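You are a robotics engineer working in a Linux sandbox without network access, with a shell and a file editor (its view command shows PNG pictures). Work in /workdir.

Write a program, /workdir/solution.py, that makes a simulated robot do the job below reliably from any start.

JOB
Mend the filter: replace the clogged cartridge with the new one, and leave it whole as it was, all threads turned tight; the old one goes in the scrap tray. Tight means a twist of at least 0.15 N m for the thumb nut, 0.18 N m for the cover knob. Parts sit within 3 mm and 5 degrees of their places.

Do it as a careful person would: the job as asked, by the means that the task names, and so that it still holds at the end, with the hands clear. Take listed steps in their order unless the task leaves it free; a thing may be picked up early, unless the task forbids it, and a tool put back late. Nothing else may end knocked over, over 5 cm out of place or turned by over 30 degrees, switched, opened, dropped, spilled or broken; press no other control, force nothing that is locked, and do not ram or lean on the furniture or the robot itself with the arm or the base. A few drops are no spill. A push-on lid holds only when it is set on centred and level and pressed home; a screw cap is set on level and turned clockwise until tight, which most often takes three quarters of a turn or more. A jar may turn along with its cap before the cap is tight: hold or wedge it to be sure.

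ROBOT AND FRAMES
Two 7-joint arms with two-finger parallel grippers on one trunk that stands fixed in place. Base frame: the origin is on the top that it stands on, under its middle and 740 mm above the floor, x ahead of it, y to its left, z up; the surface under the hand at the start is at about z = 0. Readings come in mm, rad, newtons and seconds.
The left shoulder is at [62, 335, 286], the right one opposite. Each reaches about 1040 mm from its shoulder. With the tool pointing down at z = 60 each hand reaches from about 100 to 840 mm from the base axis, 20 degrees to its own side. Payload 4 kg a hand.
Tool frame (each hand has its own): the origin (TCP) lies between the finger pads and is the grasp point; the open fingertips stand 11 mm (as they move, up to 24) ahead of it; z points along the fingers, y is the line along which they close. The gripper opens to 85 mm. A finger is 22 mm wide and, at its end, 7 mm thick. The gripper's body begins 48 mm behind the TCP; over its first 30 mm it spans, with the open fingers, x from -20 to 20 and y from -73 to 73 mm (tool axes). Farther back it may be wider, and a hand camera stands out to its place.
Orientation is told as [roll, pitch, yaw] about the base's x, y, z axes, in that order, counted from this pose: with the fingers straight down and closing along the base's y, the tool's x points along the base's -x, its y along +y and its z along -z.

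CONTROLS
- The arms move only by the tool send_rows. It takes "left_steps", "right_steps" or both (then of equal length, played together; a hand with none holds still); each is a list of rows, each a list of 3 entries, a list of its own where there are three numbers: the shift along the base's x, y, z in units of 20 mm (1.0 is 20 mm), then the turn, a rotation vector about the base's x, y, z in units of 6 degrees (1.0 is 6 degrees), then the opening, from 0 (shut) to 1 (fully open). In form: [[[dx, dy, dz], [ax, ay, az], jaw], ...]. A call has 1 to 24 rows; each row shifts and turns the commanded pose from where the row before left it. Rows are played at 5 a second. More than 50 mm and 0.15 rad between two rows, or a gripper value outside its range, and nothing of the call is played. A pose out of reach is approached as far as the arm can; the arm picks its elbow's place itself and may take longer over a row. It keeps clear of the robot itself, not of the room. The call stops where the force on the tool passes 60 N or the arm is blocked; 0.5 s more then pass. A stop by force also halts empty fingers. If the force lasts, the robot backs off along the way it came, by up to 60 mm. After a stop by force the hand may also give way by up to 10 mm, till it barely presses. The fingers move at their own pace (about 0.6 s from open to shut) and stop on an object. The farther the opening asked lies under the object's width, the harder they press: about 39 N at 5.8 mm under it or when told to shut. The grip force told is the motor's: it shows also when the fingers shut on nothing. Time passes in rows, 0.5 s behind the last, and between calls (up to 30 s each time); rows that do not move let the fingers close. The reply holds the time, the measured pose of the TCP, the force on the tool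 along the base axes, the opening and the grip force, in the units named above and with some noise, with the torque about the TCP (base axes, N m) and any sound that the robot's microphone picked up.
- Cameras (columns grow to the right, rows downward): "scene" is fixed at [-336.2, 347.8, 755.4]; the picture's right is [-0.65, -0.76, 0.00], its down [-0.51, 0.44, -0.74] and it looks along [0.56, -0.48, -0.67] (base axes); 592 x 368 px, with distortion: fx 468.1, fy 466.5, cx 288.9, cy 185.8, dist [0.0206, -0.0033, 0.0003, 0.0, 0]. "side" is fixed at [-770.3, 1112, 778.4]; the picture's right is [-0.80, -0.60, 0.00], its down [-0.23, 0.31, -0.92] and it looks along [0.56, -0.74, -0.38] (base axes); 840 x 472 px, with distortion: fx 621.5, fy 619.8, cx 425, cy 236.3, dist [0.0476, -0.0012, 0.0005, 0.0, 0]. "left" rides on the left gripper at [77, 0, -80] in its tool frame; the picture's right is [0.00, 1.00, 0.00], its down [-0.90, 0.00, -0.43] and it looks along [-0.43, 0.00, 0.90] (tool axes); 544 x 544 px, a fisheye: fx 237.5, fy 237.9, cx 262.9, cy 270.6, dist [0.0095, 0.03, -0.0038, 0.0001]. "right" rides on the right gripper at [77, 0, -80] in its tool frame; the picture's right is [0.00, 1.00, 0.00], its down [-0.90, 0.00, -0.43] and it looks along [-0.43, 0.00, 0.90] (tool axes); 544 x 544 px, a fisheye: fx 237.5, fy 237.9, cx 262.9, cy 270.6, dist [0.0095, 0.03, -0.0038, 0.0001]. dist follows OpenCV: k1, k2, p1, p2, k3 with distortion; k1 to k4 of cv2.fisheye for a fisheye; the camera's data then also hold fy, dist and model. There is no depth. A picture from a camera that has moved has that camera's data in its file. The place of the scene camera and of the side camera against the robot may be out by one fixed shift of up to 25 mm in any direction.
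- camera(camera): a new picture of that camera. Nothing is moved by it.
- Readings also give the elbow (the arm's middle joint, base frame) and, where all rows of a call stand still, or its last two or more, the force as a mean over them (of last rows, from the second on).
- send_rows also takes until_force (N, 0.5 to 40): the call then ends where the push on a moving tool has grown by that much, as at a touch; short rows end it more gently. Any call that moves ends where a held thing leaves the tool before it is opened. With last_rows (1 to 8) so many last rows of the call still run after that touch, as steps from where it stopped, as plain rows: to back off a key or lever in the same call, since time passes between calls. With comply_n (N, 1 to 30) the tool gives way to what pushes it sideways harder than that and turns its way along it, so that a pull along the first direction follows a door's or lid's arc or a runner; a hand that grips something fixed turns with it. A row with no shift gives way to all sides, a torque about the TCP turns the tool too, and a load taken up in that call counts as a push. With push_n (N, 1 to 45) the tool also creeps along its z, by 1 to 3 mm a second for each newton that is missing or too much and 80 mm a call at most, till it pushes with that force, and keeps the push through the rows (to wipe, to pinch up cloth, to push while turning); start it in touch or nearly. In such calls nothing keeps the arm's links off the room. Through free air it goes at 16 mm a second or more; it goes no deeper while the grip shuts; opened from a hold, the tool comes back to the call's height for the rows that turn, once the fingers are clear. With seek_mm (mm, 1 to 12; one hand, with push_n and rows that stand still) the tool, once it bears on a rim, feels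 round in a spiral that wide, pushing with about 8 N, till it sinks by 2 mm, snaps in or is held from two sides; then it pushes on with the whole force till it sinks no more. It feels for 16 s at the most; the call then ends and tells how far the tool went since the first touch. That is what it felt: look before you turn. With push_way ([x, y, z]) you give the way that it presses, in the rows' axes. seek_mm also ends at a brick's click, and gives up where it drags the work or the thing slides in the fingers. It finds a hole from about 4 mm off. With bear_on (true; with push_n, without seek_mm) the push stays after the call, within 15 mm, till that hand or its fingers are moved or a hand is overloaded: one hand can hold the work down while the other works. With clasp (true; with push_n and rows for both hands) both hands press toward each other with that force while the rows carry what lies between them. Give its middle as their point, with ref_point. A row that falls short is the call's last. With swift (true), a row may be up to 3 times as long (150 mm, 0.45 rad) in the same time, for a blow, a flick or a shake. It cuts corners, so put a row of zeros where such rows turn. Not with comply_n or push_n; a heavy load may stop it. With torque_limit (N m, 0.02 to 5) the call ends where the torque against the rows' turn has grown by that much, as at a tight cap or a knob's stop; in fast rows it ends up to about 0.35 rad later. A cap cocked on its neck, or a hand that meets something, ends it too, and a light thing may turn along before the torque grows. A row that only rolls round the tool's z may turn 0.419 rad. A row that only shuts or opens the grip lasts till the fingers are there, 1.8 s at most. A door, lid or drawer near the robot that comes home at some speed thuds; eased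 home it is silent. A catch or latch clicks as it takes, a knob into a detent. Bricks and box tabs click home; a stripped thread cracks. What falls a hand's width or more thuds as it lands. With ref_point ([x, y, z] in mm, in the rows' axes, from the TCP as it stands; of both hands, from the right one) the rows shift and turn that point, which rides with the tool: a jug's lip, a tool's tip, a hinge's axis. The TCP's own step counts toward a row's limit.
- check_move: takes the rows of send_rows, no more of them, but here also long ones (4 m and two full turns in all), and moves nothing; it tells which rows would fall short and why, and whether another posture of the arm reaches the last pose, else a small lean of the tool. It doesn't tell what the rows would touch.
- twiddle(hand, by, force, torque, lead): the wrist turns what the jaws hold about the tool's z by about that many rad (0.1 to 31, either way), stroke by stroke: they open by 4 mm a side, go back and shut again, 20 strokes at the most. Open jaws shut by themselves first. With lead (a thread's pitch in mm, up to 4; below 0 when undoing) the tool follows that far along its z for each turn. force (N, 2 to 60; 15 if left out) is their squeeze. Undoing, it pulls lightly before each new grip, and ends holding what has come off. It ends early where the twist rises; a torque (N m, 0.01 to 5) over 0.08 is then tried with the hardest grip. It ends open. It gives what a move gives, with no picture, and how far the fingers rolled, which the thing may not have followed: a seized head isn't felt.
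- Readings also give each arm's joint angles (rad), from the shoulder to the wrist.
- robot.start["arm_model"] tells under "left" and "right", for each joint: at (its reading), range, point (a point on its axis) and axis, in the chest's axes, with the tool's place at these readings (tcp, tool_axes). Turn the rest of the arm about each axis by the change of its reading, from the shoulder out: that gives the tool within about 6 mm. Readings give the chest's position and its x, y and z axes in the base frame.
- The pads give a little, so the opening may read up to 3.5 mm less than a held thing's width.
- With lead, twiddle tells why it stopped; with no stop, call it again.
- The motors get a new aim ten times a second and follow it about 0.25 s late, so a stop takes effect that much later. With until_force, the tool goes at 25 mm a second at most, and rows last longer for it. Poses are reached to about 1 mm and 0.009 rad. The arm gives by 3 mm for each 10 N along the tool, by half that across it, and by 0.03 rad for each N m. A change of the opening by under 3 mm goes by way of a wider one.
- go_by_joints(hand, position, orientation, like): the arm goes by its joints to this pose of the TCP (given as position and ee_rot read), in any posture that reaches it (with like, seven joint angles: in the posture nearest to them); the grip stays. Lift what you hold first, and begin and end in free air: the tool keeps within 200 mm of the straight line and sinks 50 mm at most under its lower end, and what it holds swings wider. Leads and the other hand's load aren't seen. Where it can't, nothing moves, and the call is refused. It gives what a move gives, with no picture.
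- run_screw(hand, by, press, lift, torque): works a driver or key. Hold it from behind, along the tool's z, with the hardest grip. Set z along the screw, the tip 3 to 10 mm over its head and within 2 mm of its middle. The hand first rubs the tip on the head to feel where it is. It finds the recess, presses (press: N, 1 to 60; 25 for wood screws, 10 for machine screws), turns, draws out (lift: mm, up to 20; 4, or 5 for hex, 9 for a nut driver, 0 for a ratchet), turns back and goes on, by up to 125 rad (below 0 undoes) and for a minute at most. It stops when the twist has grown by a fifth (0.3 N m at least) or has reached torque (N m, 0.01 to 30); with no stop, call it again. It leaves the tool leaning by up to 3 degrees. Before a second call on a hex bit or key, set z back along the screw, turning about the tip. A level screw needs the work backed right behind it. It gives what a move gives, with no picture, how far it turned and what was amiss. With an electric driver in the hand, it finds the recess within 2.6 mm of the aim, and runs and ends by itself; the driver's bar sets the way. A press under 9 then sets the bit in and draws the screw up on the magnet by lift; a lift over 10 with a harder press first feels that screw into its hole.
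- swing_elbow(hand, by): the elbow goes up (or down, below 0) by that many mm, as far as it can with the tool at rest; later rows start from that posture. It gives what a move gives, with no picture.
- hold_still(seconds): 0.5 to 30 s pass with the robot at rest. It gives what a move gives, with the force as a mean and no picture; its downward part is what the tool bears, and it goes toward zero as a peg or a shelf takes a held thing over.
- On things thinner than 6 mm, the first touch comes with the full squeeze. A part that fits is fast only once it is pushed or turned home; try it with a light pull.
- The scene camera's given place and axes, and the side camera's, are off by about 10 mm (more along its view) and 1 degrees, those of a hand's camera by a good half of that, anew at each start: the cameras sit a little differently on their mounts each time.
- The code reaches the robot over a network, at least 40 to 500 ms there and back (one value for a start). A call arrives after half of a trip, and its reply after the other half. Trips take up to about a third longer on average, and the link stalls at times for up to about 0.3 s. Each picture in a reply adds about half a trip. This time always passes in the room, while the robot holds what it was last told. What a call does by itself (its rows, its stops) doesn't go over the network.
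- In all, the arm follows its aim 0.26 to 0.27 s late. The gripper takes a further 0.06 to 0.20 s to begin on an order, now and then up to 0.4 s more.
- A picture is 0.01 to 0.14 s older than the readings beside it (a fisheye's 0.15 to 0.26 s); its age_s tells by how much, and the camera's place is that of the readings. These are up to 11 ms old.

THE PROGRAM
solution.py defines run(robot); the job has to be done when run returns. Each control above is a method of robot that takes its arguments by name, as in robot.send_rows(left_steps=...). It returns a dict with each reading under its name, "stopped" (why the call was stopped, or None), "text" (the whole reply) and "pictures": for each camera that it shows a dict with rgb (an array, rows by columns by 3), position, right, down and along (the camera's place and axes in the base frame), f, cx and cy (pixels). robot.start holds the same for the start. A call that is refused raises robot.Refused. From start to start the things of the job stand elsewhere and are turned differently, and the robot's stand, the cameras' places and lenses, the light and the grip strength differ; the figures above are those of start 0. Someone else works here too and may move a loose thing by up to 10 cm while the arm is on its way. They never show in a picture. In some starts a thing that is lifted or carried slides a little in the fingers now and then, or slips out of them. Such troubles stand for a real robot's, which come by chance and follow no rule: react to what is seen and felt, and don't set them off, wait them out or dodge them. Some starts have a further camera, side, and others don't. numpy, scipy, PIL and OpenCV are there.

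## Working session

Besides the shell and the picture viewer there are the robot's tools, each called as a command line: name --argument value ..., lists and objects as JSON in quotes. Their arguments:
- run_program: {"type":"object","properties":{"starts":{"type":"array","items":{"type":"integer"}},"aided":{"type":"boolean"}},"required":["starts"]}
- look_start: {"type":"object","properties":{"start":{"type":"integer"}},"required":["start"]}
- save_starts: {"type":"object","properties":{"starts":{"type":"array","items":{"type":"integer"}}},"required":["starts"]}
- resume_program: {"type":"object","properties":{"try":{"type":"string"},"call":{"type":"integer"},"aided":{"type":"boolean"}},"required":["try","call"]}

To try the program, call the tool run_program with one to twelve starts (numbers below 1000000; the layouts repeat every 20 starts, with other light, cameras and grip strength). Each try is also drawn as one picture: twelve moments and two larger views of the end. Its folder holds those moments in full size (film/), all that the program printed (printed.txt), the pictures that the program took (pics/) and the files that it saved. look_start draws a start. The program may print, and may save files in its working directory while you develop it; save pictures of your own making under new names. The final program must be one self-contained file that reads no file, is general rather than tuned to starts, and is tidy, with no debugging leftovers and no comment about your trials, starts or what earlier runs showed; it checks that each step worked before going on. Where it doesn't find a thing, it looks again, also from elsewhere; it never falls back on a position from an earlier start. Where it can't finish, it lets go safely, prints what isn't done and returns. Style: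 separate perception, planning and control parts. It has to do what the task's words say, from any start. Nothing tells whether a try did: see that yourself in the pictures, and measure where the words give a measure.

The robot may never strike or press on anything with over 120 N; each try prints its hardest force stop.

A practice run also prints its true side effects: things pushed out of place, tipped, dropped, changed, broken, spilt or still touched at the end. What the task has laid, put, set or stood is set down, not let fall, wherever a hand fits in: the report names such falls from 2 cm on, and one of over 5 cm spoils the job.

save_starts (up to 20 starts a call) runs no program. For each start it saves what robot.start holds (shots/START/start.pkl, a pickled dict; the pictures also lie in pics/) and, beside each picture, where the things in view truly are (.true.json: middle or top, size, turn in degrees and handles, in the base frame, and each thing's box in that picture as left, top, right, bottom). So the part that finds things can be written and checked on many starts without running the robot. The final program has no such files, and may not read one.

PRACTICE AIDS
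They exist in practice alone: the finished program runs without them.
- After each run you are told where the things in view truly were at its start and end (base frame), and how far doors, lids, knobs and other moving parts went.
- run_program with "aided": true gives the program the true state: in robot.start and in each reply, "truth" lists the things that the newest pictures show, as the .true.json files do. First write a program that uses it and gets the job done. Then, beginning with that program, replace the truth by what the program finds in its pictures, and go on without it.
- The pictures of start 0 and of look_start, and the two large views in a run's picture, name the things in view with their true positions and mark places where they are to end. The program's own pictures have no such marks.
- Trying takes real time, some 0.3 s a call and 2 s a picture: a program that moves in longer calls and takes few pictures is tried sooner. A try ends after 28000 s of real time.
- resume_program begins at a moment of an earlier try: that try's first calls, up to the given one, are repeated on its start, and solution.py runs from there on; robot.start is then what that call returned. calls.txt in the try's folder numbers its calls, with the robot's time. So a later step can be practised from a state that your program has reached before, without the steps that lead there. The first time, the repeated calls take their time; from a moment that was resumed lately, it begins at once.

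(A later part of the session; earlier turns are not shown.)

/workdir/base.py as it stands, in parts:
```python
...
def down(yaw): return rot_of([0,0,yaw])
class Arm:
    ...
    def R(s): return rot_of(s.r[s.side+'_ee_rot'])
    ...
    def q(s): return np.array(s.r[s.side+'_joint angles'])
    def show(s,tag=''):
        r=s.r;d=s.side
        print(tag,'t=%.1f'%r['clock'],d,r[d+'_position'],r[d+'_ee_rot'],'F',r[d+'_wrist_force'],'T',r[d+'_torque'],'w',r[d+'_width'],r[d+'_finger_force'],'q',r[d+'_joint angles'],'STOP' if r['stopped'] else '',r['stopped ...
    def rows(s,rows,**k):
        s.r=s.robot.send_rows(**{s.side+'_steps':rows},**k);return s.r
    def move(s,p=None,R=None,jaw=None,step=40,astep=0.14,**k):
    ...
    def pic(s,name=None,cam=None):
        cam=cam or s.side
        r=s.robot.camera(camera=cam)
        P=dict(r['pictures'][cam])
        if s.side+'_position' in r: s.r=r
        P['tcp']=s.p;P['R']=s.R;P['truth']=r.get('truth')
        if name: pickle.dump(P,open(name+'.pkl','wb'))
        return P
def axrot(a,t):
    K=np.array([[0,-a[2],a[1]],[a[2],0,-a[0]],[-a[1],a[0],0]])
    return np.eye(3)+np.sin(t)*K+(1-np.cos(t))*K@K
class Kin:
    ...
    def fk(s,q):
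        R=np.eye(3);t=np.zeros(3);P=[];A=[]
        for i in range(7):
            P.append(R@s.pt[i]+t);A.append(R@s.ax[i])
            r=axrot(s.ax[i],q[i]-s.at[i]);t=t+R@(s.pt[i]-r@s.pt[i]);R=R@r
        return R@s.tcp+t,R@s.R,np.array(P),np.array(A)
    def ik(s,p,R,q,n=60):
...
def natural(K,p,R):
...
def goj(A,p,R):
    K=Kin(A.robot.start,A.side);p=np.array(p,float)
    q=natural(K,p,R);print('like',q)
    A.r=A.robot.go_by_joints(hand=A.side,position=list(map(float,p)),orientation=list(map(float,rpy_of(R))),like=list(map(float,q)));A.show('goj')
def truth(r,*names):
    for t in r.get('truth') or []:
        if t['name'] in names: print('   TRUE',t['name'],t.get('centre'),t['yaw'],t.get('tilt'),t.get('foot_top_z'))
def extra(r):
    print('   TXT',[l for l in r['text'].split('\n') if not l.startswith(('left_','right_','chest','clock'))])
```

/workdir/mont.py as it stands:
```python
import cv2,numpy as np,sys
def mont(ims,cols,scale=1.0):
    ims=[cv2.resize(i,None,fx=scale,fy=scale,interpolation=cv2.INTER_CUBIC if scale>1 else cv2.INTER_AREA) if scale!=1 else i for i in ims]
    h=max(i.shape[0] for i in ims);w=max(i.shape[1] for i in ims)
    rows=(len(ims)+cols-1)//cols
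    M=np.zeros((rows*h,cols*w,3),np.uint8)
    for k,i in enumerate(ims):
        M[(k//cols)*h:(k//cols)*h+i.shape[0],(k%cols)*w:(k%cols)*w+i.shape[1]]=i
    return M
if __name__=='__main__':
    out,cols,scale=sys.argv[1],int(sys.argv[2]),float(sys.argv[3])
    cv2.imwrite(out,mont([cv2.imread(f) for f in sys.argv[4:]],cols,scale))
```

View /workdir/v/a.png

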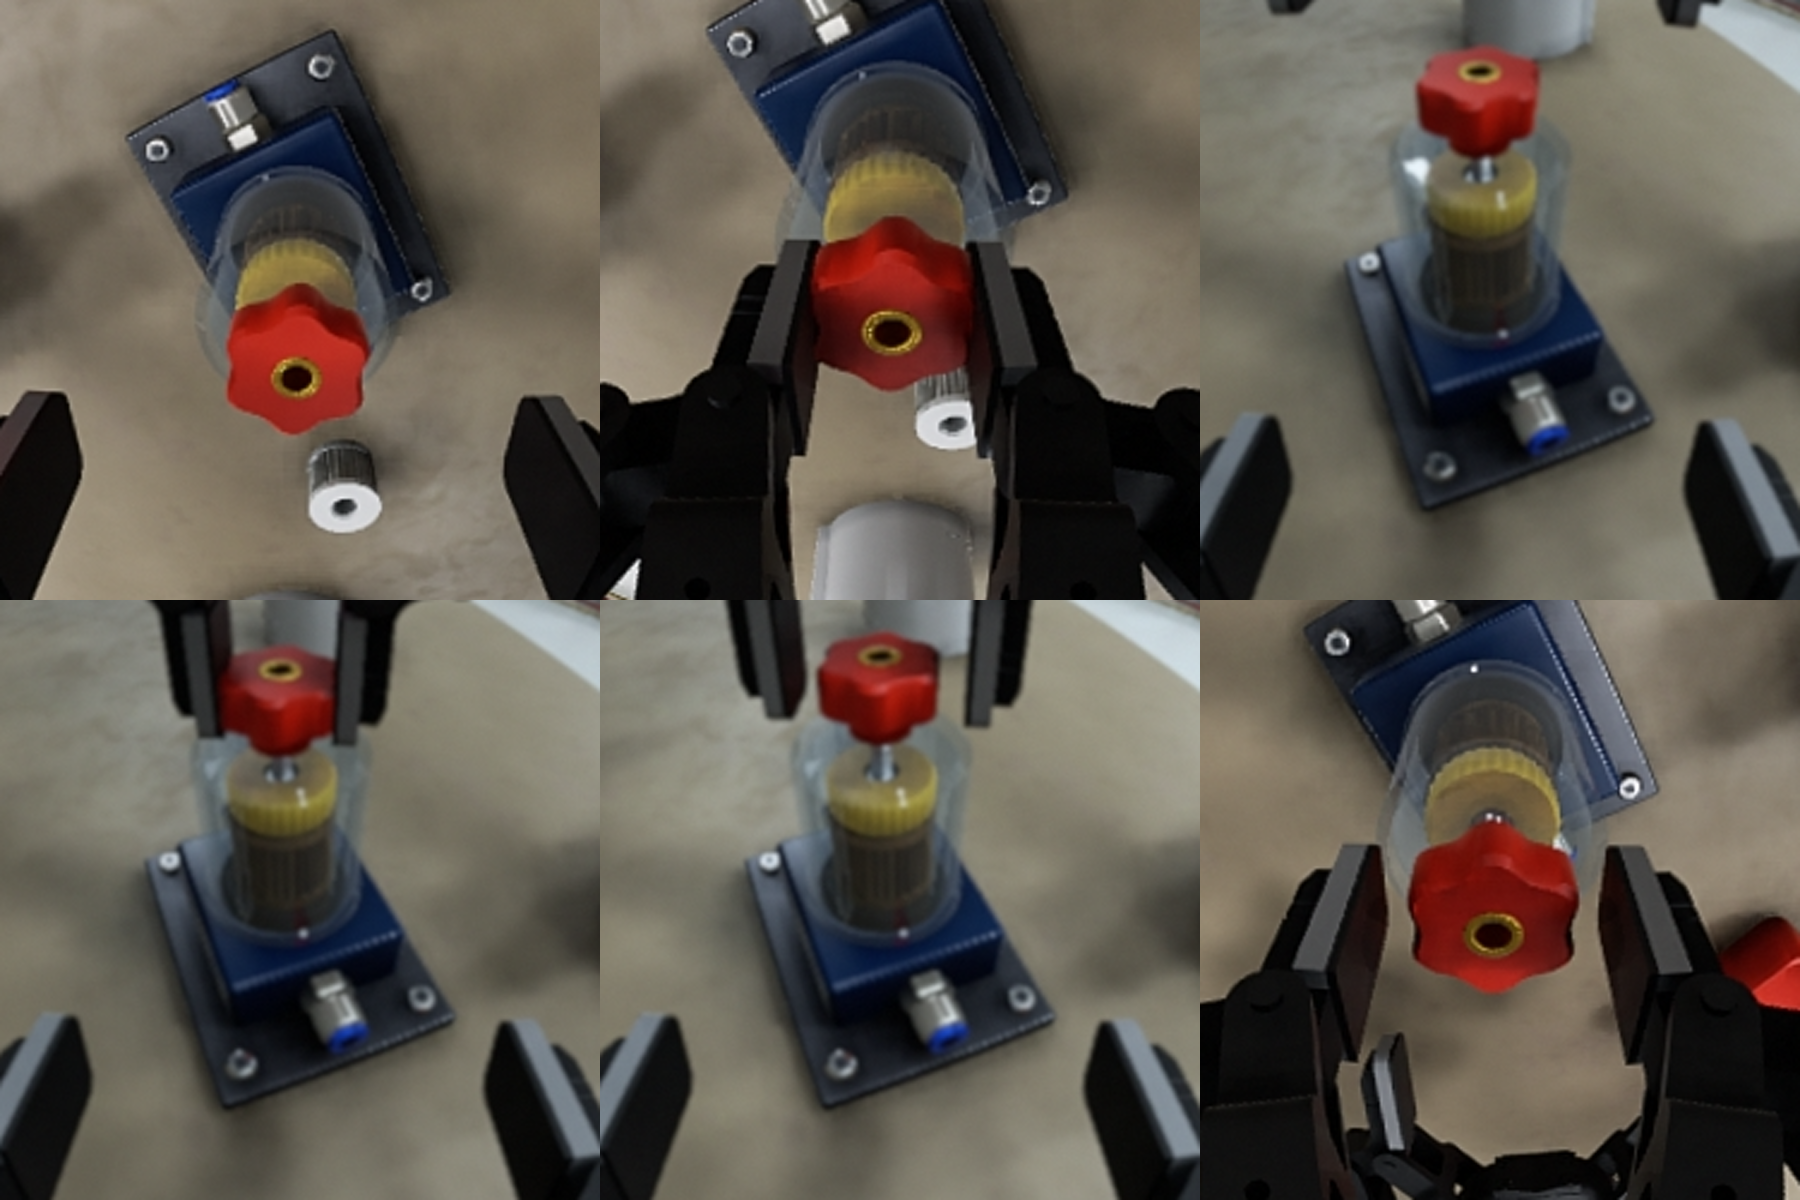

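```bash
cd /workdir; tail -3 runs/003_start0/calls.txt; cat base.py > solution.py; cat >> solution.py <<'E'
def run(robot):
    np.set_printoptions(precision=3,suppress=True,linewidth=150)
    print(list(robot.start))
    A=Arm(robot,'right');B=Arm(robot,'left')
    for i in range(4):
        t=time.time()
        A.r=robot.twiddle(hand='right',by=-25,force=20,torque=1.0,lead=-1.0);A.show('tw');extra(A.r);truth(A.r,'cover knob');print(time.time()-t)
        if A.r['right_width']<36:break
    A.pic('a0');B.pic('b0')
    A.jaw=0.25
    A.move(A.p+[0,0,30],step=5);A.show();A.pic('a1');B.pic('b1');truth(A.r,'cover knob')
E
```

```text
30 169.9 s camera
31 170.2 s camera
32 170.4 s camera
```

resume_program --try "003_start0" --call 29 --aided true

```text
start 0: the program ran to its end; ended at 239 s after 6 calls; force stops 0; side effects: vac knob is still touched; picture: runs/004_start0/film.png
truly, at the start (base frame, mm): new cartridge middle [152.0, -200.0, 16.0], turned -1.0 degrees; filter cover middle [190.0, -70.0, 67.0], turned -90.0 degrees; thumb nut middle [190.0, -70.0, 80.0], turned -90.0 degrees; cover knob middle [190.0, -70.0, 108.0], turned -90.0 degrees; clogged cartridge middle [190.0, -70.0, 58.0], turned -90.0 degrees; vac scrap top [134.0, 162.0, 4.0], turned -69.0 degrees; filter leaflet middle [554.0, -140.0, 133.0], turned -83.0 degrees
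truly, at the end (base frame, mm): new cartridge middle [152.0, -200.0, 16.0], turned -1.0 degrees; filter cover middle [190.0, -70.0, 67.0], turned -90.0 degrees; thumb nut middle [190.0, -70.0, 80.0], turned -90.0 degrees; cover knob middle [189.0, -69.0, 150.0], turned -18.0 degrees; clogged cartridge middle [190.0, -70.0, 58.0], turned -90.0 degrees; vac scrap top [134.0, 162.0, 4.0], turned -69.0 degrees; scrap tray middle [134.0, 162.0, 18.0], turned -69.0 degrees; filter leaflet middle [554.0, -140.0, 133.0], turned -83.0 degrees
['stopped', 'text', 'clock', 'left_position', 'left_ee_rot', 'left_wrist_force', 'left_mean force', 'left_torque', 'left_width', 'left_finger_force', 'left_joint angles', 'left_elbow', 'right_position', 'right_ee_rot', 'right_wrist_force', 'right_mean force', 'right_torque', 'right_width', 'right_finger_force', 'right_joint angles', 'right_elbow', 'chest position', 'chest axes', 'fingers rolled', 'strokes', 'truth', 'pictures', 'arm_model']
tw t=236.2 right [190.2, -70.1, 136.5] [0.011, -0.003, 2.306] F [0.8, -0.4, 0.0] T [-0.02, -0.03, 0.01] w 29.4 38.9 q [0.185, 1.098, -1.765, 2.211, 1.07, 1.431, 3.039] STOP it has come off its thread and is still held
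   TXT ['fingers rolled: -13.788', 'strokes: 5', 'stopped: it has come off its thread and is still held']
   TRUE cover knob [190.0, -70.0, 120.0] -18.0 1 [109.0, 131.0]
82.57058525085449
 t=238.6 right [189.6, -69.2, 166.3] [0.011, -0.003, 2.306] F [0.2, 1.1, -0.3] T [0.01, 0.01, 0.02] w 29.4 39.0 q [0.206, 1.154, -1.911, 2.164, 1.03, 1.592, 2.997]  
   TRUE cover knob [189.0, -69.0, 150.0] -18.0 1 [138.0, 161.0]
```

```bash
cd /workdir; cat > crop.py <<'E'
import cv2,numpy as np,pickle,sys
from mont import mont
# usage: crop.py run cols scale x0 y0 size names...
run=sys.argv[1];cols=int(sys.argv[2]);sc=float(sys.argv[3]);x0,y0,n=map(int,sys.argv[4:7])
ims=[]
for nm in sys.argv[7:]:
    im=cv2.imread(f'runs/{run}/pics/{nm}.png') if nm[0].isdigit() else pickle.load(open(f'runs/{run}/{nm}.pkl','rb'))['rgb'][...,::-1]
    im=cv2.resize(np.ascontiguousarray(im[y0:y0+n,x0:x0+n]),None,fx=sc,fy=sc,interpolation=cv2.INTER_CUBIC)
    cv2.putText(im,nm,(4,16),0,0.55,(0,255,255),1);ims.append(im)
cv2.imwrite('v/a.png',mont(ims,cols))
E
python3 crop.py 004_start0 3 2.2 140 120 270 b0 b1 a1; cat runs/004_start0/calls.txt | tail -8
```

```text
28 131.2 s camera
29 167.2 s twiddle
30 236.2 s twiddle
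31 236.3 s camera
32 236.6 s camera
33 238.6 s send_rows
34 238.7 s camera
35 238.9 s camera
```

View /workdir/v/a.png

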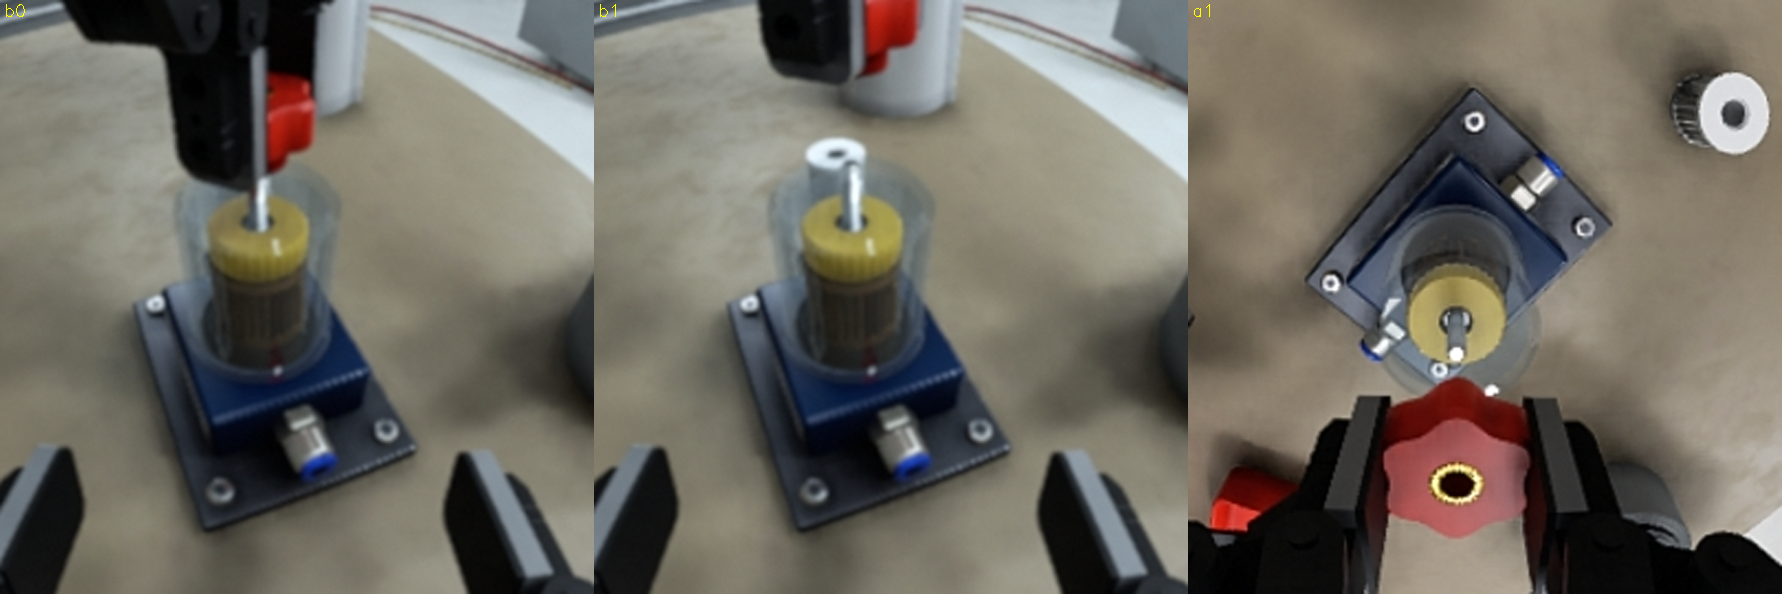

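```bash
cd /workdir; cat >> base.py <<'E'
def roll(A,ang,dz=0,rate=0.41,**k):
    n=int(np.ceil(abs(ang)/rate));z=A.R[:,2]
    A.rows([[[0,0,dz/n/20],list(map(float,z*ang/n/np.radians(6))),A.jaw]]*n,**k)
def grip(A,j):
    A.jaw=j;A.rows([[[0,0,0],[0,0,0],j]])
def fine(A,p,R,n=2):
    for i in range(n):A.move(p,R)
E
cat base.py > solution.py; cat >> solution.py <<'E'
def run(robot):
    np.set_printoptions(precision=3,suppress=True,linewidth=150)
    A=Arm(robot,'right');B=Arm(robot,'left');A.jaw=0.25
    yaw=np.radians(-117);D=down(yaw)
    A.move(A.p+[0,0,30]);A.move([300,-150,190]);A.show()
    A.move(None,D);A.show()
    A.move([300,-150,45],D);A.show()
    A.move([300,-150,15],D,step=2,until_force=3);A.show('touch');extra(A.r)
    grip(A,0.6);A.show();A.move([300,-150,120],D);A.pic('k0');truth(A.r,'cover knob')
    A.move([190,-70,150],D,jaw=1);A.show();A.pic('c0')
    fine(A,[190,-70,92],D);A.show();grip(A,0.5);A.show();A.pic('c1')
    A.move([190,-70,180],D,step=10);A.show();A.pic('c2');B.pic('b2');truth(A.r,'filter cover')
    A.move([310,-60,180],D);A.move([310,-60,70],D)
    A.move([310,-60,40],D,step=2,until_force=3);A.show('touch');extra(A.r)
    grip(A,1);A.move([310,-60,120],D);A.pic('c3');truth(A.r,'filter cover')
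    A.move([310,-60,200],D);A.pic('c4')
    A.move([190,-70,150],D,jaw=0.55);A.pic('n0');B.pic('b3')
    fine(A,[190,-70,99],D);A.show();A.pic('n1')
    grip(A,0);A.show();A.pic('n2');B.pic('b4')
    roll(A,-1.6,0.25);A.show('undo');truth(A.r,'thumb nut')
    for i in range(4):
        grip(A,0.5);A.show('open');roll(A,3.2);A.show('back');grip(A,0);A.show('shut');roll(A,-3.2,0.5);A.show('undo');A.pic();truth(A.r,'thumb nut')
E
```

```text
(no output)
```

resume_program --try "004_start0" --call 33 --aided true

```text
start 0: the program ran to its end; ended at 315 s after 61 calls; force stops 0; side effects: none; picture: runs/005_start0/film.png
truly, at the start (base frame, mm): new cartridge middle [152.0, -200.0, 16.0], turned -1.0 degrees; filter cover middle [190.0, -70.0, 67.0], turned -90.0 degrees; thumb nut middle [190.0, -70.0, 80.0], turned -90.0 degrees; cover knob middle [190.0, -70.0, 108.0], turned -90.0 degrees; clogged cartridge middle [190.0, -70.0, 58.0], turned -90.0 degrees; vac scrap top [134.0, 162.0, 4.0], turned -69.0 degrees; filter leaflet middle [554.0, -140.0, 133.0], turned -83.0 degrees
truly, at the end (base frame, mm): new cartridge middle [152.0, -200.0, 16.0], turned -1.0 degrees; filter cover middle [190.0, -70.0, 67.0], turned -90.0 degrees; thumb nut middle [190.0, -70.0, 80.0], turned -90.0 degrees; cover knob middle [289.0, -85.0, 11.0], turned -53.0 degrees; clogged cartridge middle [190.0, -70.0, 58.0], turned -90.0 degrees; vac scrap top [134.0, 162.0, 4.0], turned -69.0 degrees; scrap tray middle [134.0, 162.0, 18.0], turned -69.0 degrees; filter leaflet middle [554.0, -140.0, 133.0], turned -83.0 degrees
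2.447, 0.344, 0.497, 1.415]  
undo t=288.4 right [203.3, -128.0, 133.6] [-0.084, 0.089, 2.848] F [0.0, -0.3, -0.6] T [0.02, -0.02, 0.02] w 0.2 28.1 q [0.372, 1.499, -2.286, 2.442, 1.025, 2.042, 3.063]  
   TRUE thumb nut [190.0, -70.0, 80.0] -90.0 0 [74.0, 86.0]
open t=289.9 right [203.1, -128.4, 133.7] [-0.082, 0.094, 2.848] F [0.6, 0.5, 0.4] T [-0.01, 0.0, 0.02] w 42.4 0.0 q [0.375, 1.494, -2.283, 2.442, 1.023, 2.042, 3.058]  
back t=292.9 right [203.4, -129.7, 134.1] [0.094, -0.089, -0.358] F [-0.9, 0.8, -0.6] T [0.02, -0.07, 0.0] w 42.4 0.1 q [0.415, 0.147, -0.675, 2.45, 0.354, 0.497, 1.4]  
shut t=294.6 right [203.2, -129.8, 133.9] [0.086, -0.085, -0.346] F [-0.3, 0.7, -0.6] T [-0.02, 0.01, 0.01] w 0.0 31.5 q [0.41, 0.152, -0.681, 2.445, 0.351, 0.506, 1.417]  
undo t=297.6 right [203.0, -129.4, 134.8] [-0.077, 0.082, 2.848] F [-1.0, -0.4, -0.4] T [-0.03, -0.05, -0.01] w 0.0 31.3 q [0.372, 1.506, -2.299, 2.436, 1.014, 2.051, 3.063]  
   TRUE thumb nut [190.0, -70.0, 80.0] -90.0 0 [74.0, 86.0]
open t=299.1 right [203.0, -129.2, 134.6] [-0.075, 0.087, 2.848] F [-0.7, 0.3, 0.4] T [0.04, 0.02, -0.01] w 43.0 0.1 q [0.377, 1.503, -2.292, 2.436, 1.016, 2.051, 3.058]  
back t=302.0 right [202.7, -129.2, 135.0] [0.08, -0.082, -0.353] F [1.2, -0.1, 0.4] T [-0.01, -0.02, -0.02] w 43.0 0.1 q [0.412, 0.152, -0.682, 2.436, 0.339, 0.52, 1.419]  
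shut t=303.3 right [202.8, -129.4, 134.9] [0.08, -0.082, -0.351] F [0.4, -0.4, 0.1] T [-0.01, -0.03, 0.02] w 0.0 30.9 q [0.408, 0.152, -0.684, 2.436, 0.34, 0.52, 1.421]  
undo t=306.2 right [202.6, -129.1, 135.4] [-0.082, 0.079, 2.85] F [-0.2, 1.3, 0.0] T [0.01, -0.05, 0.01] w 0.0 31.3 q [0.37, 1.506, -2.306, 2.438, 1.012, 2.049, 3.065]  
   TRUE thumb nut [190.0, -70.0, 80.0] -90.0 0 [74.0, 86.0]
open t=307.7 right [202.3, -129.3, 135.3] [-0.08, 0.084, 2.85] F [-0.2, -0.2, 0.5] T [-0.02, -0.01, 0.01] w 42.4 0.0 q [0.375, 1.501, -2.299, 2.438, 1.011, 2.049, 3.06]  
back t=310.7 right [204.0, -128.7, 135.3] [0.086, -0.082, -0.354] F [0.6, 0.3, 0.4] T [-0.01, -0.01, 0.0] w 42.4 0.1 q [0.424, 0.147, -0.66, 2.436, 0.326, 0.515, 1.438]  
shut t=311.9 right [204.0, -128.8, 135.3] [0.085, -0.082, -0.351] F [0.0, -0.1, -0.2] T [-0.01, 0.01, 0.0] w 0.0 29.8 q [0.422, 0.147, -0.661, 2.438, 0.328, 0.513, 1.44]  
undo t=314.9 right [204.0, -129.1, 136.8] [-0.08, 0.085, 2.852] F [-0.1, -0.4, -1.1] T [-0.05, 0.03, 0.0] w 0.0 30.1 q [0.37, 1.499, -2.3, 2.435, 1.012, 2.051, 3.07]  
   TRUE thumb nut [190.0, -70.0, 80.0] -90.0 0 [74.0, 86.0]
```

```bash
cd /workdir; cat runs/005_start0/printed.txt | cut -c1-220
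```

```text
 t=240.8 right [270.8, -129.9, 190.3] [0.012, -0.01, 2.304] F [0.1, 0.9, 0.2] T [-0.01, 0.03, -0.01] w 29.1 38.6 q [0.068, 1.436, -2.267, 2.124, 1.026, 2.049, 3.063]  
 t=241.7 right [270.0, -130.3, 190.5] [0.012, -0.012, 2.304] F [-0.8, -0.1, 0.0] T [0.04, 0.0, 0.01] w 29.1 39.0 q [0.066, 1.436, -2.269, 2.126, 1.023, 2.047, 3.061]  
 t=242.6 right [268.5, -130.3, 189.6] [0.012, -0.012, 2.312] F [0.0, -0.1, 0.3] T [0.01, -0.01, -0.01] w 29.1 39.3 q [0.07, 1.436, -2.269, 2.131, 1.023, 2.046, 3.063]  
touch t=249.8 right [244.1, -134.1, 164.3] [-0.035, 0.016, 2.505] F [0.2, -0.5, -0.9] T [-0.01, 0.02, 0.0] w 29.1 39.0 q [0.155, 1.477, -2.29, 2.269, 1.025, 2.046, 3.063]  
   TXT ['right hand out of reach, approached as far as the arm can: row 3 (row 3: joint 6, 7 at its end (1 is at the shoulder); short by 3.0 mm and 0.035 rad)', "right joints allow a turn about the tool's z of: [6.283, 0
 t=250.9 right [244.1, -134.2, 164.2] [-0.035, 0.014, 2.505] F [0.1, 0.2, 0.3] T [-0.02, -0.03, 0.04] w 51.1 0.1 q [0.155, 1.477, -2.29, 2.269, 1.025, 2.046, 3.063]  
   TRUE cover knob [289.0, -85.0, 11.0] -53.0 180 [0.0, 22.0]
 t=253.4 right [242.7, -134.2, 164.2] [-0.035, 0.014, 2.513] F [0.4, -0.3, -0.2] T [0.01, 0.02, 0.01] w 85.1 0.0 q [0.159, 1.475, -2.29, 2.272, 1.023, 2.044, 3.065]  
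 t=255.4 right [240.6, -133.5, 163.2] [-0.035, 0.014, 2.531] F [-0.3, 0.4, 0.4] T [0.0, 0.0, 0.04] w 85.1 0.0 q [0.166, 1.477, -2.29, 2.278, 1.021, 2.042, 3.072]  
 t=256.7 right [240.6, -133.5, 163.1] [-0.035, 0.014, 2.531] F [0.0, -0.2, -0.5] T [0.0, 0.01, 0.04] w 42.4 0.1 q [0.166, 1.477, -2.29, 2.278, 1.023, 2.042, 3.072]  
 t=257.8 right [239.2, -133.7, 163.0] [-0.033, 0.024, 2.539] F [1.2, 0.6, 0.0] T [0.01, 0.01, 0.02] w 42.4 0.1 q [0.182, 1.478, -2.293, 2.281, 1.016, 2.053, 3.06]  
   TRUE filter cover [190.0, -70.0, 67.0] -90.0 0 [36.0, 97.0]
touch t=269.5 right [208.2, -128.9, 132.9] [-0.082, 0.077, 2.812] F [0.0, 0.1, -1.0] T [0.01, 0.01, -0.01] w 42.4 0.0 q [0.344, 1.51, -2.283, 2.431, 1.035, 2.044, 3.067]  
   TXT ['right hand out of reach, approached as far as the arm can: row 2 (row 2: joint 6, 7 at its end (1 is at the shoulder); short by 4.0 mm and 0.017 rad)', "right joints allow a turn about the tool's z of: [6.283, 0
   TRUE filter cover [190.0, -70.0, 67.0] -90.0 0 [36.0, 97.0]
 t=276.6 right [204.9, -128.3, 133.0] [-0.085, 0.089, 2.845] F [0.8, 0.2, -0.1] T [0.02, 0.0, -0.02] w 46.7 0.1 q [0.368, 1.501, -2.286, 2.443, 1.028, 2.044, 3.067]  
 t=278.6 right [204.8, -128.3, 133.0] [-0.085, 0.089, 2.845] F [-0.5, 0.0, 0.2] T [0.01, 0.0, 0.0] w 0.0 28.1 q [0.367, 1.501, -2.286, 2.443, 1.028, 2.044, 3.067]  
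undo t=279.9 right [204.4, -128.7, 132.9] [-0.085, 0.089, 2.853] F [0.9, -0.5, 0.2] T [-0.02, 0.03, 0.0] w 0.0 28.1 q [0.368, 1.501, -2.288, 2.445, 1.026, 2.044, 3.072]  
   TRUE thumb nut [190.0, -70.0, 80.0] -90.0 0 [74.0, 86.0]
open t=281.2 right [204.4, -128.7, 133.0] [-0.085, 0.089, 2.853] F [-0.4, 0.1, 0.4] T [-0.02, -0.03, 0.02] w 42.6 0.1 q [0.368, 1.503, -2.288, 2.445, 1.026, 2.044, 3.072]  
back t=284.2 right [202.8, -128.5, 132.5] [0.087, -0.087, -0.352] F [-0.1, 0.1, -0.2] T [-0.02, -0.02, 0.02] w 42.6 0.0 q [0.469, 0.15, -0.623, 2.447, 0.342, 0.497, 1.414]  
shut t=285.4 right [203.0, -128.6, 132.5] [0.087, -0.087, -0.349] F [0.0, 0.2, -0.3] T [-0.01, -0.04, 0.01] w 0.2 27.9 q [0.466, 0.15, -0.627, 2.447, 0.344, 0.497, 1.415]  
undo t=288.4 right [203.3, -128.0, 133.6] [-0.084, 0.089, 2.848] F [0.0, -0.3, -0.6] T [0.02, -0.02, 0.02] w 0.2 28.1 q [0.372, 1.499, -2.286, 2.442, 1.025, 2.042, 3.063]  
   TRUE thumb nut [190.0, -70.0, 80.0] -90.0 0 [74.0, 86.0]
open t=289.9 right [203.1, -128.4, 133.7] [-0.082, 0.094, 2.848] F [0.6, 0.5, 0.4] T [-0.01, 0.0, 0.02] w 42.4 0.0 q [0.375, 1.494, -2.283, 2.442, 1.023, 2.042, 3.058]  
back t=292.9 right [203.4, -129.7, 134.1] [0.094, -0.089, -0.358] F [-0.9, 0.8, -0.6] T [0.02, -0.07, 0.0] w 42.4 0.1 q [0.415, 0.147, -0.675, 2.45, 0.354, 0.497, 1.4]  
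shut t=294.6 right [203.2, -129.8, 133.9] [0.086, -0.085, -0.346] F [-0.3, 0.7, -0.6] T [-0.02, 0.01, 0.01] w 0.0 31.5 q [0.41, 0.152, -0.681, 2.445, 0.351, 0.506, 1.417]  
undo t=297.6 right [203.0, -129.4, 134.8] [-0.077, 0.082, 2.848] F [-1.0, -0.4, -0.4] T [-0.03, -0.05, -0.01] w 0.0 31.3 q [0.372, 1.506, -2.299, 2.436, 1.014, 2.051, 3.063]  
   TRUE thumb nut [190.0, -70.0, 80.0] -90.0 0 [74.0, 86.0]
open t=299.1 right [203.0, -129.2, 134.6] [-0.075, 0.087, 2.848] F [-0.7, 0.3, 0.4] T [0.04, 0.02, -0.01] w 43.0 0.1 q [0.377, 1.503, -2.292, 2.436, 1.016, 2.051, 3.058]  
back t=302.0 right [202.7, -129.2, 135.0] [0.08, -0.082, -0.353] F [1.2, -0.1, 0.4] T [-0.01, -0.02, -0.02] w 43.0 0.1 q [0.412, 0.152, -0.682, 2.436, 0.339, 0.52, 1.419]  
shut t=303.3 right [202.8, -129.4, 134.9] [0.08, -0.082, -0.351] F [0.4, -0.4, 0.1] T [-0.01, -0.03, 0.02] w 0.0 30.9 q [0.408, 0.152, -0.684, 2.436, 0.34, 0.52, 1.421]  
undo t=306.2 right [202.6, -129.1, 135.4] [-0.082, 0.079, 2.85] F [-0.2, 1.3, 0.0] T [0.01, -0.05, 0.01] w 0.0 31.3 q [0.37, 1.506, -2.306, 2.438, 1.012, 2.049, 3.065]  
   TRUE thumb nut [190.0, -70.0, 80.0] -90.0 0 [74.0, 86.0]
open t=307.7 right [202.3, -129.3, 135.3] [-0.08, 0.084, 2.85] F [-0.2, -0.2, 0.5] T [-0.02, -0.01, 0.01] w 42.4 0.0 q [0.375, 1.501, -2.299, 2.438, 1.011, 2.049, 3.06]  
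back t=310.7 right [204.0, -128.7, 135.3] [0.086, -0.082, -0.354] F [0.6, 0.3, 0.4] T [-0.01, -0.01, 0.0] w 42.4 0.1 q [0.424, 0.147, -0.66, 2.436, 0.326, 0.515, 1.438]  
shut t=311.9 right [204.0, -128.8, 135.3] [0.085, -0.082, -0.351] F [0.0, -0.1, -0.2] T [-0.01, 0.01, 0.0] w 0.0 29.8 q [0.422, 0.147, -0.661, 2.438, 0.328, 0.513, 1.44]  
undo t=314.9 right [204.0, -129.1, 136.8] [-0.08, 0.085, 2.852] F [-0.1, -0.4, -1.1] T [-0.05, 0.03, 0.0] w 0.0 30.1 q [0.37, 1.499, -2.3, 2.435, 1.012, 2.051, 3.07]  
   TRUE thumb nut [190.0, -70.0, 80.0] -90.0 0 [74.0, 86.0]
```

```bash
cd /workdir; python3 - <<'E'
from base import *
np.set_printoptions(precision=3,suppress=True,linewidth=150)
d=pickle.load(open(f'shots/0/start.pkl','rb'));K=Kin(d,'right')
def sim(K,q,ang,n=40):
    q=np.array(q);p,R,_,_=K.fk(q)
    for i in range(1,n+1):
        q,e=K.ik(p,R@axrot([0,0,1],ang*i/n),q)
    return q
print(sim(K,[0.372,1.506,-2.299,2.436,1.014,2.051,3.063],3.2),'obs [0.412,0.152,-0.682,2.436,0.339,0.52,1.419]')
print(sim(K,[1.201, 0.264, 0.127, 2.269, -0.07, 0.614, 0.07],-3.14),'obs [0.171, 0.784, -1.45, 2.231, 0.942, 1.051, 2.058]')
K=Kin(d,'left')
for p in ([190,-70,100],[190,-170,100],[240,-220,100]):
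  p=np.array(p,float);dd=p[:2]-K.pt[0,:2];y=np.arctan2(dd[1],dd[0])+np.pi
  q=natural(K,p,down(y));print(q)
  for a in (1.6,-1.6,2.1,-2.1):
    r=sim(K,q,a);print('  ',a,r,K.fk(r)[2][3])
E
```

```text
[-0.002  0.936 -1.803  2.428  1.088  1.279  0.359] obs [0.412,0.152,-0.682,2.436,0.339,0.52,1.419]
[ 0.572  0.34  -0.649  2.248  0.329  0.646  2.773] obs [0.171, 0.784, -1.45, 2.231, 0.942, 1.051, 2.058]
[ 1.257  0.536  0.005  1.893 -0.004  0.713  0.007]
   1.6 [ 0.949  0.586 -0.439  1.88   0.351  0.751  1.273] [199.115 146.113 637.72 ]
   -1.6 [ 1.569  0.561  0.45   1.905 -0.346  0.752 -1.267] [ 66.503 103.941 640.533]
   2.1 [ 0.861  0.619 -0.575  1.877  0.464  0.782  1.669] [222.154 151.338 630.5  ]
   -2.1 [ 1.661  0.585  0.588  1.909 -0.45   0.782 -1.666] [ 45.209  95.15  634.53 ]
[ 1.32   0.702  0.011  1.547 -0.009  0.892  0.01 ]
   1.6 [ 1.069  0.75  -0.415  1.535  0.349  0.931  1.322] [202.336  83.279 595.445]
   -1.6 [ 1.577  0.728  0.438  1.559 -0.358  0.935 -1.305] [ 64.184  48.033 597.977]
   2.1 [ 0.998  0.779 -0.544  1.532  0.46   0.96   1.736] [224.399  87.008 587.386]
   -2.1 [ 1.652  0.752  0.568  1.563 -0.464  0.965 -1.721] [ 42.959  40.718 590.772]
[ 1.26   0.825  0.015  1.286 -0.013  1.031  0.012]
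   1.6 [ 1.058  0.865 -0.384  1.275  0.333  1.063  1.374] [221.554  55.237 560.428]
   -1.6 [ 1.467  0.847  0.416  1.298 -0.353  1.069 -1.352] [ 98.654  15.541 562.575]
   2.1 [ 1.001  0.89  -0.505  1.272  0.438  1.088  1.804] [240.43   59.751 553.081]
   -2.1 [ 1.527  0.866  0.538  1.301 -0.454  1.095 -1.784] [ 80.429   8.059 555.847]
```

```bash
cd /workdir; python3 - <<'E'
s=open('base.py').read()
s=s.replace("""        print(tag,'t=%.1f'%r['clock'],d,r[d+'_position'],r[d+'_ee_rot'],'F',r[d+'_wrist_force'],'T',r[d+'_torque'],'w',r[d+'_width'],r[d+'_finger_force'],'q',r[d+'_joint angles'],'STOP' if r['stopped'] else '',r['stopped'] or '')""",
"""        f=lambda v:' '.join('%g'%x for x in v)
        print(tag,'t=%.0f'%r['clock'],f(r[d+'_position']),'|',f(r[d+'_ee_rot']),'F',f(r.get(d+'_mean force',r[d+'_wrist_force'])),'Tz',r[d+'_torque'][2],'w',r[d+'_width'],r[d+'_finger_force'],('q '+f(np.round(s.q,2))) if q else '',r['stopped'] or '')
        if 'out of reach' in r['text']: extra(r);raise Exception('reach')""").replace("def show(s,tag=''):","def show(s,tag='',q=False):").replace("A.show('goj')","A.show('goj',1)").replace("print('like',q)","pass")
s+='''
def still(A,n=3):
    A.rows([[[0,0,0],[0,0,0],A.jaw]]*n)
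def nudge(A,d,n=2):
    A.rows([[[x/20 for x in d],[0,0,0],A.jaw]]+[[[0,0,0],[0,0,0],A.jaw]]*n)
'''
open('base.py','w').write(s)
E
cat base.py > solution.py; cat >> solution.py <<'E'
def run(robot):
    np.set_printoptions(precision=3,suppress=True,linewidth=150)
    A=Arm(robot,'left');B=Arm(robot,'right')
    yaw=np.radians(108);D=down(yaw)
    goj(A,[190,-70,250],D)
    A.move([190,-70,160],D);A.show('',1)
    for i in range(3):still(A);A.show('still')
    for i in range(3):nudge(A,[0.5,0,0]);A.show('+.5x')
    for i in range(3):nudge(A,[0,0.5,0]);A.show('+.5y')
    for i in range(3):
        nudge(A,np.array([190,-70,160])-A.p);A.show('corr')
    for a in (1.57,-3.14,3.14,-3.14,3.14,0.52,-4.19,4.19,-2.09):
        roll(A,a);A.show('roll %g'%a,1);still(A);A.show('  still')
    for i in range(3):
        A.move([190,-70,160],D);A.show('mv')
    D=down(np.radians(90));A.move([190,-70,125],D,jaw=0.52);A.move([190,-70,125],D);A.show('at knob',1)
    roll(A,np.pi/2+np.pi/6)
    for i in range(12):
        grip(A,0);A.show('shut');roll(A,-4*np.pi/3,0.67);A.show('undo');nudge(A,[0,0,2.5],3);A.show('pull')
        if abs(A.r['left_mean force'][2])<3:break
        grip(A,0.52);roll(A,4*np.pi/3,-2.5);nudge(A,[190-A.p[0],-70-A.p[1],125+0.67*(i+1)-A.p[2]],1)
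    A.pic();truth(robot.camera(camera='left'),'cover knob')
E
```

```text
(no output)
```

run_program --starts '[0]' --aided true

```text
start 0: the program ran to its end; ended at 198 s after 97 calls; force stops 0; side effects: vac knob is still touched; picture: runs/006_start0/film.png
truly, at the start (base frame, mm): new cartridge middle [152.0, -200.0, 16.0], turned -1.0 degrees; filter cover middle [190.0, -70.0, 67.0], turned -90.0 degrees; thumb nut middle [190.0, -70.0, 80.0], turned -90.0 degrees; cover knob middle [190.0, -70.0, 108.0], turned -90.0 degrees; clogged cartridge middle [190.0, -70.0, 58.0], turned -90.0 degrees; vac scrap top [134.0, 162.0, 4.0], turned -69.0 degrees; filter leaflet middle [554.0, -140.0, 133.0], turned -83.0 degrees
truly, at the end (base frame, mm): new cartridge middle [152.0, -200.0, 16.0], turned -1.0 degrees; filter cover middle [190.0, -70.0, 67.0], turned -90.0 degrees; thumb nut middle [190.0, -70.0, 80.0], turned -90.0 degrees; cover knob middle [189.0, -71.0, 118.0], turned 155.0 degrees; clogged cartridge middle [190.0, -70.0, 58.0], turned -90.0 degrees; vac scrap top [134.0, 162.0, 4.0], turned -69.0 degrees; scrap tray middle [134.0, 162.0, 18.0], turned -69.0 degrees; filter leaflet middle [554.0, -140.0, 133.0], turned -83.0 degrees
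2.53 -4.58 Tz 0.04 w 33.9 38.8  
shut t=84 189.8 -69.8 126 | -0.005 -0.004 -0.522 F -0.25 -0.18 0.34 Tz -0.03 w 34.0 39.1  
undo t=88 190.3 -69.8 126.5 | 0.002 -0.005 -2.611 F 3.8 1.8 -0.2 Tz -0.02 w 34.0 38.4  
pull t=89 190.3 -69.8 126.5 | 0.002 -0.004 -2.609 F 4.11 1.03 -4.73 Tz -0.02 w 34.0 38.0  
shut t=97 189.8 -69.8 126.6 | -0.005 0.003 -0.522 F 0.14 0.05 0.03 Tz 0.01 w 34.0 38.7  
undo t=101 190.4 -69.7 126.8 | 0.005 -0.005 -2.611 F 4.8 -1.4 -4.1 Tz -0.04 w 34.0 38.2  
pull t=103 190.4 -69.7 126.8 | 0.003 -0.003 -2.606 F 5.34 -0.6 -8.94 Tz 0.04 w 34.0 38.7  
shut t=111 189.9 -69.9 127.4 | -0.003 -0.004 -0.524 F -0.2 0.17 0.13 Tz 0.02 w 34.2 39.1  
undo t=115 190 -69.9 127.9 | 0.002 0.002 -2.608 F 4.7 2.2 -4.5 Tz 0.01 w 34.2 39.3  
pull t=116 190 -69.9 127.9 | 0.002 0.003 -2.608 F 4.76 1.07 -9.01 Tz -0.04 w 34.2 38.4  
shut t=124 189.1 -69.5 127.2 | -0.002 -0.007 -0.52 F -1.02 -1.46 0.24 Tz 0.04 w 33.8 38.5  
undo t=128 190.5 -69.6 128 | 0.007 0 -2.62 F 1.8 -0.3 -1.3 Tz 0.0 w 33.8 38.2  
pull t=129 190.4 -69.6 128 | 0.007 0.002 -2.622 F 3.73 -2 -7.32 Tz -0.05 w 33.8 38.3  
shut t=138 190.3 -70.3 128.2 | -0.002 -0.002 -0.518 F 0.08 -0.08 0.14 Tz 0.02 w 34.0 38.6  
undo t=142 189.8 -70.2 128.6 | 0.004 -0.002 -2.615 F -0.2 1.1 0.2 Tz -0.02 w 34.0 38.8  
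pull t=143 189.7 -70.2 128.6 | 0.004 -0.002 -2.615 F 0.36 -0.79 -5.79 Tz 0.01 w 34.0 38.7  
shut t=151 190 -69.9 129.1 | -0.005 -0.002 -0.518 F 0.04 0.27 0.06 Tz -0.05 w 33.9 39.0  
undo t=155 190.2 -69.8 129.9 | 0.007 -0.005 -2.614 F 2.2 -1.5 0 Tz -0.02 w 33.9 39.2  
pull t=157 190.2 -69.8 129.9 | 0.007 -0.003 -2.614 F 3.12 -3.08 -4.89 Tz -0.05 w 33.9 38.9  
shut t=165 189.6 -69.8 130 | -0.005 0 -0.522 F -1.45 1.42 0.32 Tz 0.03 w 34.0 38.1  
undo t=169 190.6 -69.5 130.7 | 0.002 -0.009 -2.609 F 4.2 2.5 -3.1 Tz -0.02 w 34.0 38.4  
pull t=170 190.6 -69.5 130.7 | 0.002 -0.007 -2.609 F 3.89 1.75 -9.47 Tz -0.03 w 34.0 37.8  
shut t=179 190.1 -69.9 130.7 | -0.016 -0.002 -0.518 F 0.62 0.52 0.33 Tz 0.05 w 33.9 39.0  
undo t=182 190.1 -69.8 130.9 | 0.01 -0.009 -2.616 F 1.1 1.4 -2.5 Tz 0.01 w 33.8 38.5  
pull t=184 190.1 -69.8 130.9 | 0.01 -0.009 -2.618 F 0.75 -0.3 -7.79 Tz -0.02 w 33.8 38.8  
shut t=192 189.5 -69.5 130.7 | -0.005 0 -0.52 F 0.88 1.7 0.79 Tz -0.01 w 33.4 39.0  
undo t=196 190.4 -69.7 132.2 | 0 -0.003 -2.613 F 4.3 2.5 0.1 Tz -0.01 w 33.4 38.3  
pull t=197 189.3 -70.4 135.1 | -0.009 -0.007 -2.616 F 2.05 1.01 0.46 Tz -0.02 w 33.4 39.1  
   TRUE cover knob [188.0, -71.0, 118.0] 155.0 0 [107.0, 129.0]
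```

```bash
cd /workdir; head -42 runs/006_start0/printed.txt | cut -c1-200
```

```text
goj t=8 190 -69.4 250 | -0.002 -0.005 1.879 F -0.9 0.7 -1 Tz -0.02 w 85.0 0.0 q 1.25 0.32 -0 1.66 0 1.16 0 
 t=9 190.6 -71.5 161.6 | 0.002 0.003 1.888 F -0.1 0 0.6 Tz 0.03 w 85.0 0.1 q 1.24 0.43 -0.02 1.82 0 0.89 -0 
still t=10 190.9 -71.9 162.2 | 0.002 0.005 1.888 F 0.25 -0.12 0.05 Tz 0.01 w 85.0 0.1  
still t=12 190.8 -71.9 162.1 | 0.002 0.005 1.888 F 0.06 -0.1 0.16 Tz 0.0 w 85.0 0.1  
still t=13 190.9 -71.9 162.1 | 0.002 0.005 1.888 F 0 0.15 -0.08 Tz -0.01 w 85.0 0.1  
+.5x t=14 190.7 -71.6 160.9 | 0.002 0.005 1.888 F 0.03 -0.15 -0.12 Tz -0.01 w 85.0 0.0  
+.5x t=16 191.6 -70.8 161.1 | 0.002 0.005 1.888 F -0.32 -0.08 0.37 Tz 0.04 w 85.0 0.0  
+.5x t=17 192.1 -71.3 160 | 0.002 0.005 1.888 F 0.1 0.04 0.2 Tz 0.0 w 85.0 0.1  
+.5y t=18 191.4 -71.1 160.2 | 0.002 0.005 1.888 F -0.21 -0.23 -0.07 Tz 0.01 w 85.0 0.0  
+.5y t=19 192.1 -70 160.2 | 0.002 0.005 1.888 F 0.02 0.21 -0.21 Tz -0.01 w 85.0 0.1  
+.5y t=21 191.6 -69.6 160.2 | 0.002 0.005 1.888 F 0.21 0.07 0.49 Tz -0.02 w 85.0 0.1  
corr t=22 189.7 -69.8 160.2 | 0.002 0.005 1.888 F 0.13 -0.08 0.46 Tz 0.01 w 85.0 0.2  
corr t=23 189.7 -69.8 160.2 | 0.002 0.005 1.888 F -0.06 -0.55 0.1 Tz 0.0 w 85.0 0.0  
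corr t=24 189.7 -69.8 160.2 | 0.002 0.005 1.888 F 0.01 0.04 -0.01 Tz 0.02 w 85.0 0.1  
roll 1.57 t=26 190.5 -70.6 159 | -0.007 0.005 0.32 F -0.9 0 -0.2 Tz 0.0 w 85.0 0.0 q 0.53 0.75 -1.18 1.8 0.77 1.13 0.85 
  still t=28 190.2 -70.3 159.1 | -0.005 0.003 0.323 F 0.08 -0.17 -0.06 Tz -0.02 w 85.0 0.0  
roll -3.14 t=30 190.1 -69.8 159.6 | 0.009 -0.002 -2.815 F 0.3 0 -1 Tz -0.01 w 85.0 0.1 q 2.02 0.69 1.23 1.86 -0.73 1.13 -0.85 
  still t=32 190.4 -69.6 159.4 | 0.005 -0.004 -2.82 F 0.06 0.16 0.07 Tz -0.01 w 85.0 0.0  
roll 3.14 t=35 190.4 -69.8 159.5 | -0.011 0.006 0.321 F -0.1 -0.2 -0.1 Tz 0.0 w 85.0 0.1 q 0.53 0.75 -1.18 1.8 0.77 1.12 0.85 
  still t=36 190.4 -69.8 159.5 | -0.009 0.005 0.323 F 0.1 -0.04 -0.19 Tz 0.0 w 85.0 0.1  
roll -3.14 t=39 189.7 -69.7 159.4 | 0.018 -0.007 -2.822 F -0.5 0.1 1.2 Tz -0.02 w 85.0 0.0 q 2.02 0.68 1.22 1.87 -0.74 1.12 -0.84 
  still t=40 190 -69.5 159.3 | 0.016 -0.007 -2.824 F 0.04 -0.3 0.04 Tz -0.01 w 85.0 0.1  
roll 3.14 t=43 191 -69.7 159.7 | -0.019 0.011 0.323 F -0.7 0.4 -0.2 Tz -0.01 w 85.0 0.1 q 0.52 0.74 -1.18 1.82 0.77 1.1 0.85 
  still t=44 190.3 -69.6 160 | -0.021 0.009 0.321 F -0.07 0.05 -0.12 Tz 0.01 w 85.0 0.0  
roll 0.52 t=46 190.9 -70.1 159.3 | -0.017 -0.005 -0.202 F 0.6 -0.7 0.9 Tz 0.02 w 85.0 0.1 q 0.49 0.84 -1.32 1.81 0.88 1.21 1.26 
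  still t=47 190.9 -70.2 159.4 | -0.018 -0.005 -0.199 F 0.03 -0.12 0.08 Tz 0.01 w 85.0 0.0  
roll -4.19 t=51 190.7 -70.2 159.1 | 0.014 -0.011 -2.287 F 0.2 0.2 -0.6 Tz -0.01 w 85.0 0.1 q 2.06 0.75 1.32 1.87 -0.81 1.18 -1.31 
  still t=52 190.8 -70.2 159.1 | 0.012 -0.01 -2.292 F -0.18 0.03 0 Tz -0.03 w 85.0 0.0  
roll 4.19 t=56 190.7 -69.8 159.2 | -0.023 -0.009 -0.202 F 0.7 -0.5 -0.8 Tz 0.02 w 85.0 0.0 q 0.47 0.93 -1.43 1.82 0.98 1.3 1.18 
  still t=57 190.2 -69.9 158.7 | -0.019 -0.009 -0.197 F 0.23 -0.19 0.28 Tz -0.02 w 85.0 0.1  
roll -2.09 t=59 189.7 -70.6 160 | 0.005 0.021 1.897 F 0.6 0.1 -0.3 Tz -0.02 w 85.0 0.1 q 1.28 0.42 0.04 1.84 -0.03 0.86 0.02 
  still t=60 190.2 -70.6 159.7 | 0.002 0.021 1.892 F 0.02 -0.1 -0.04 Tz 0.06 w 85.0 0.1  
mv t=61 189.3 -70.1 159.7 | 0.004 0 1.883 F 0.4 0.9 0 Tz -0.02 w 85.0 0.0  
mv t=62 190.8 -69.7 160.8 | 0.004 0 1.883 F -0.2 0.3 0.5 Tz 0.02 w 85.0 0.0  
mv t=63 190.8 -70.1 159.7 | -0.009 0.004 1.883 F 0.4 -0.1 -0.8 Tz 0.0 w 85.0 0.1  
at knob t=65 189.4 -69.8 125.2 | 0.002 -0.001 1.576 F -0.1 0.6 1.1 Tz 0.03 w 43.7 0.1 q 1.22 0.49 -0.05 1.86 0.03 0.79 0.28 
shut t=70 189.1 -69.4 126 | 0 0.002 -0.52 F -0.28 0.24 0.28 Tz 0.0 w 33.9 39.2  
undo t=74 191.2 -69.4 126.8 | 0.006 0.002 -2.607 F 2.9 4.4 0.1 Tz -0.04 w 33.9 38.6  
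pull t=76 191.2 -69.4 126.8 | 0.006 0 -2.606 F 2.64 2.53 -4.58 Tz 0.04 w 33.9 38.8  
shut t=84 189.8 -69.8 126 | -0.005 -0.004 -0.522 F -0.25 -0.18 0.34 Tz -0.03 w 34.0 39.1  
undo t=88 190.3 -69.8 126.5 | 0.002 -0.005 -2.611 F 3.8 1.8 -0.2 Tz -0.02 w 34.0 38.4  
pull t=89 190.3 -69.8 126.5 | 0.002 -0.004 -2.609 F 4.11 1.03 -4.73 Tz -0.02 w 34.0 38.0  
```

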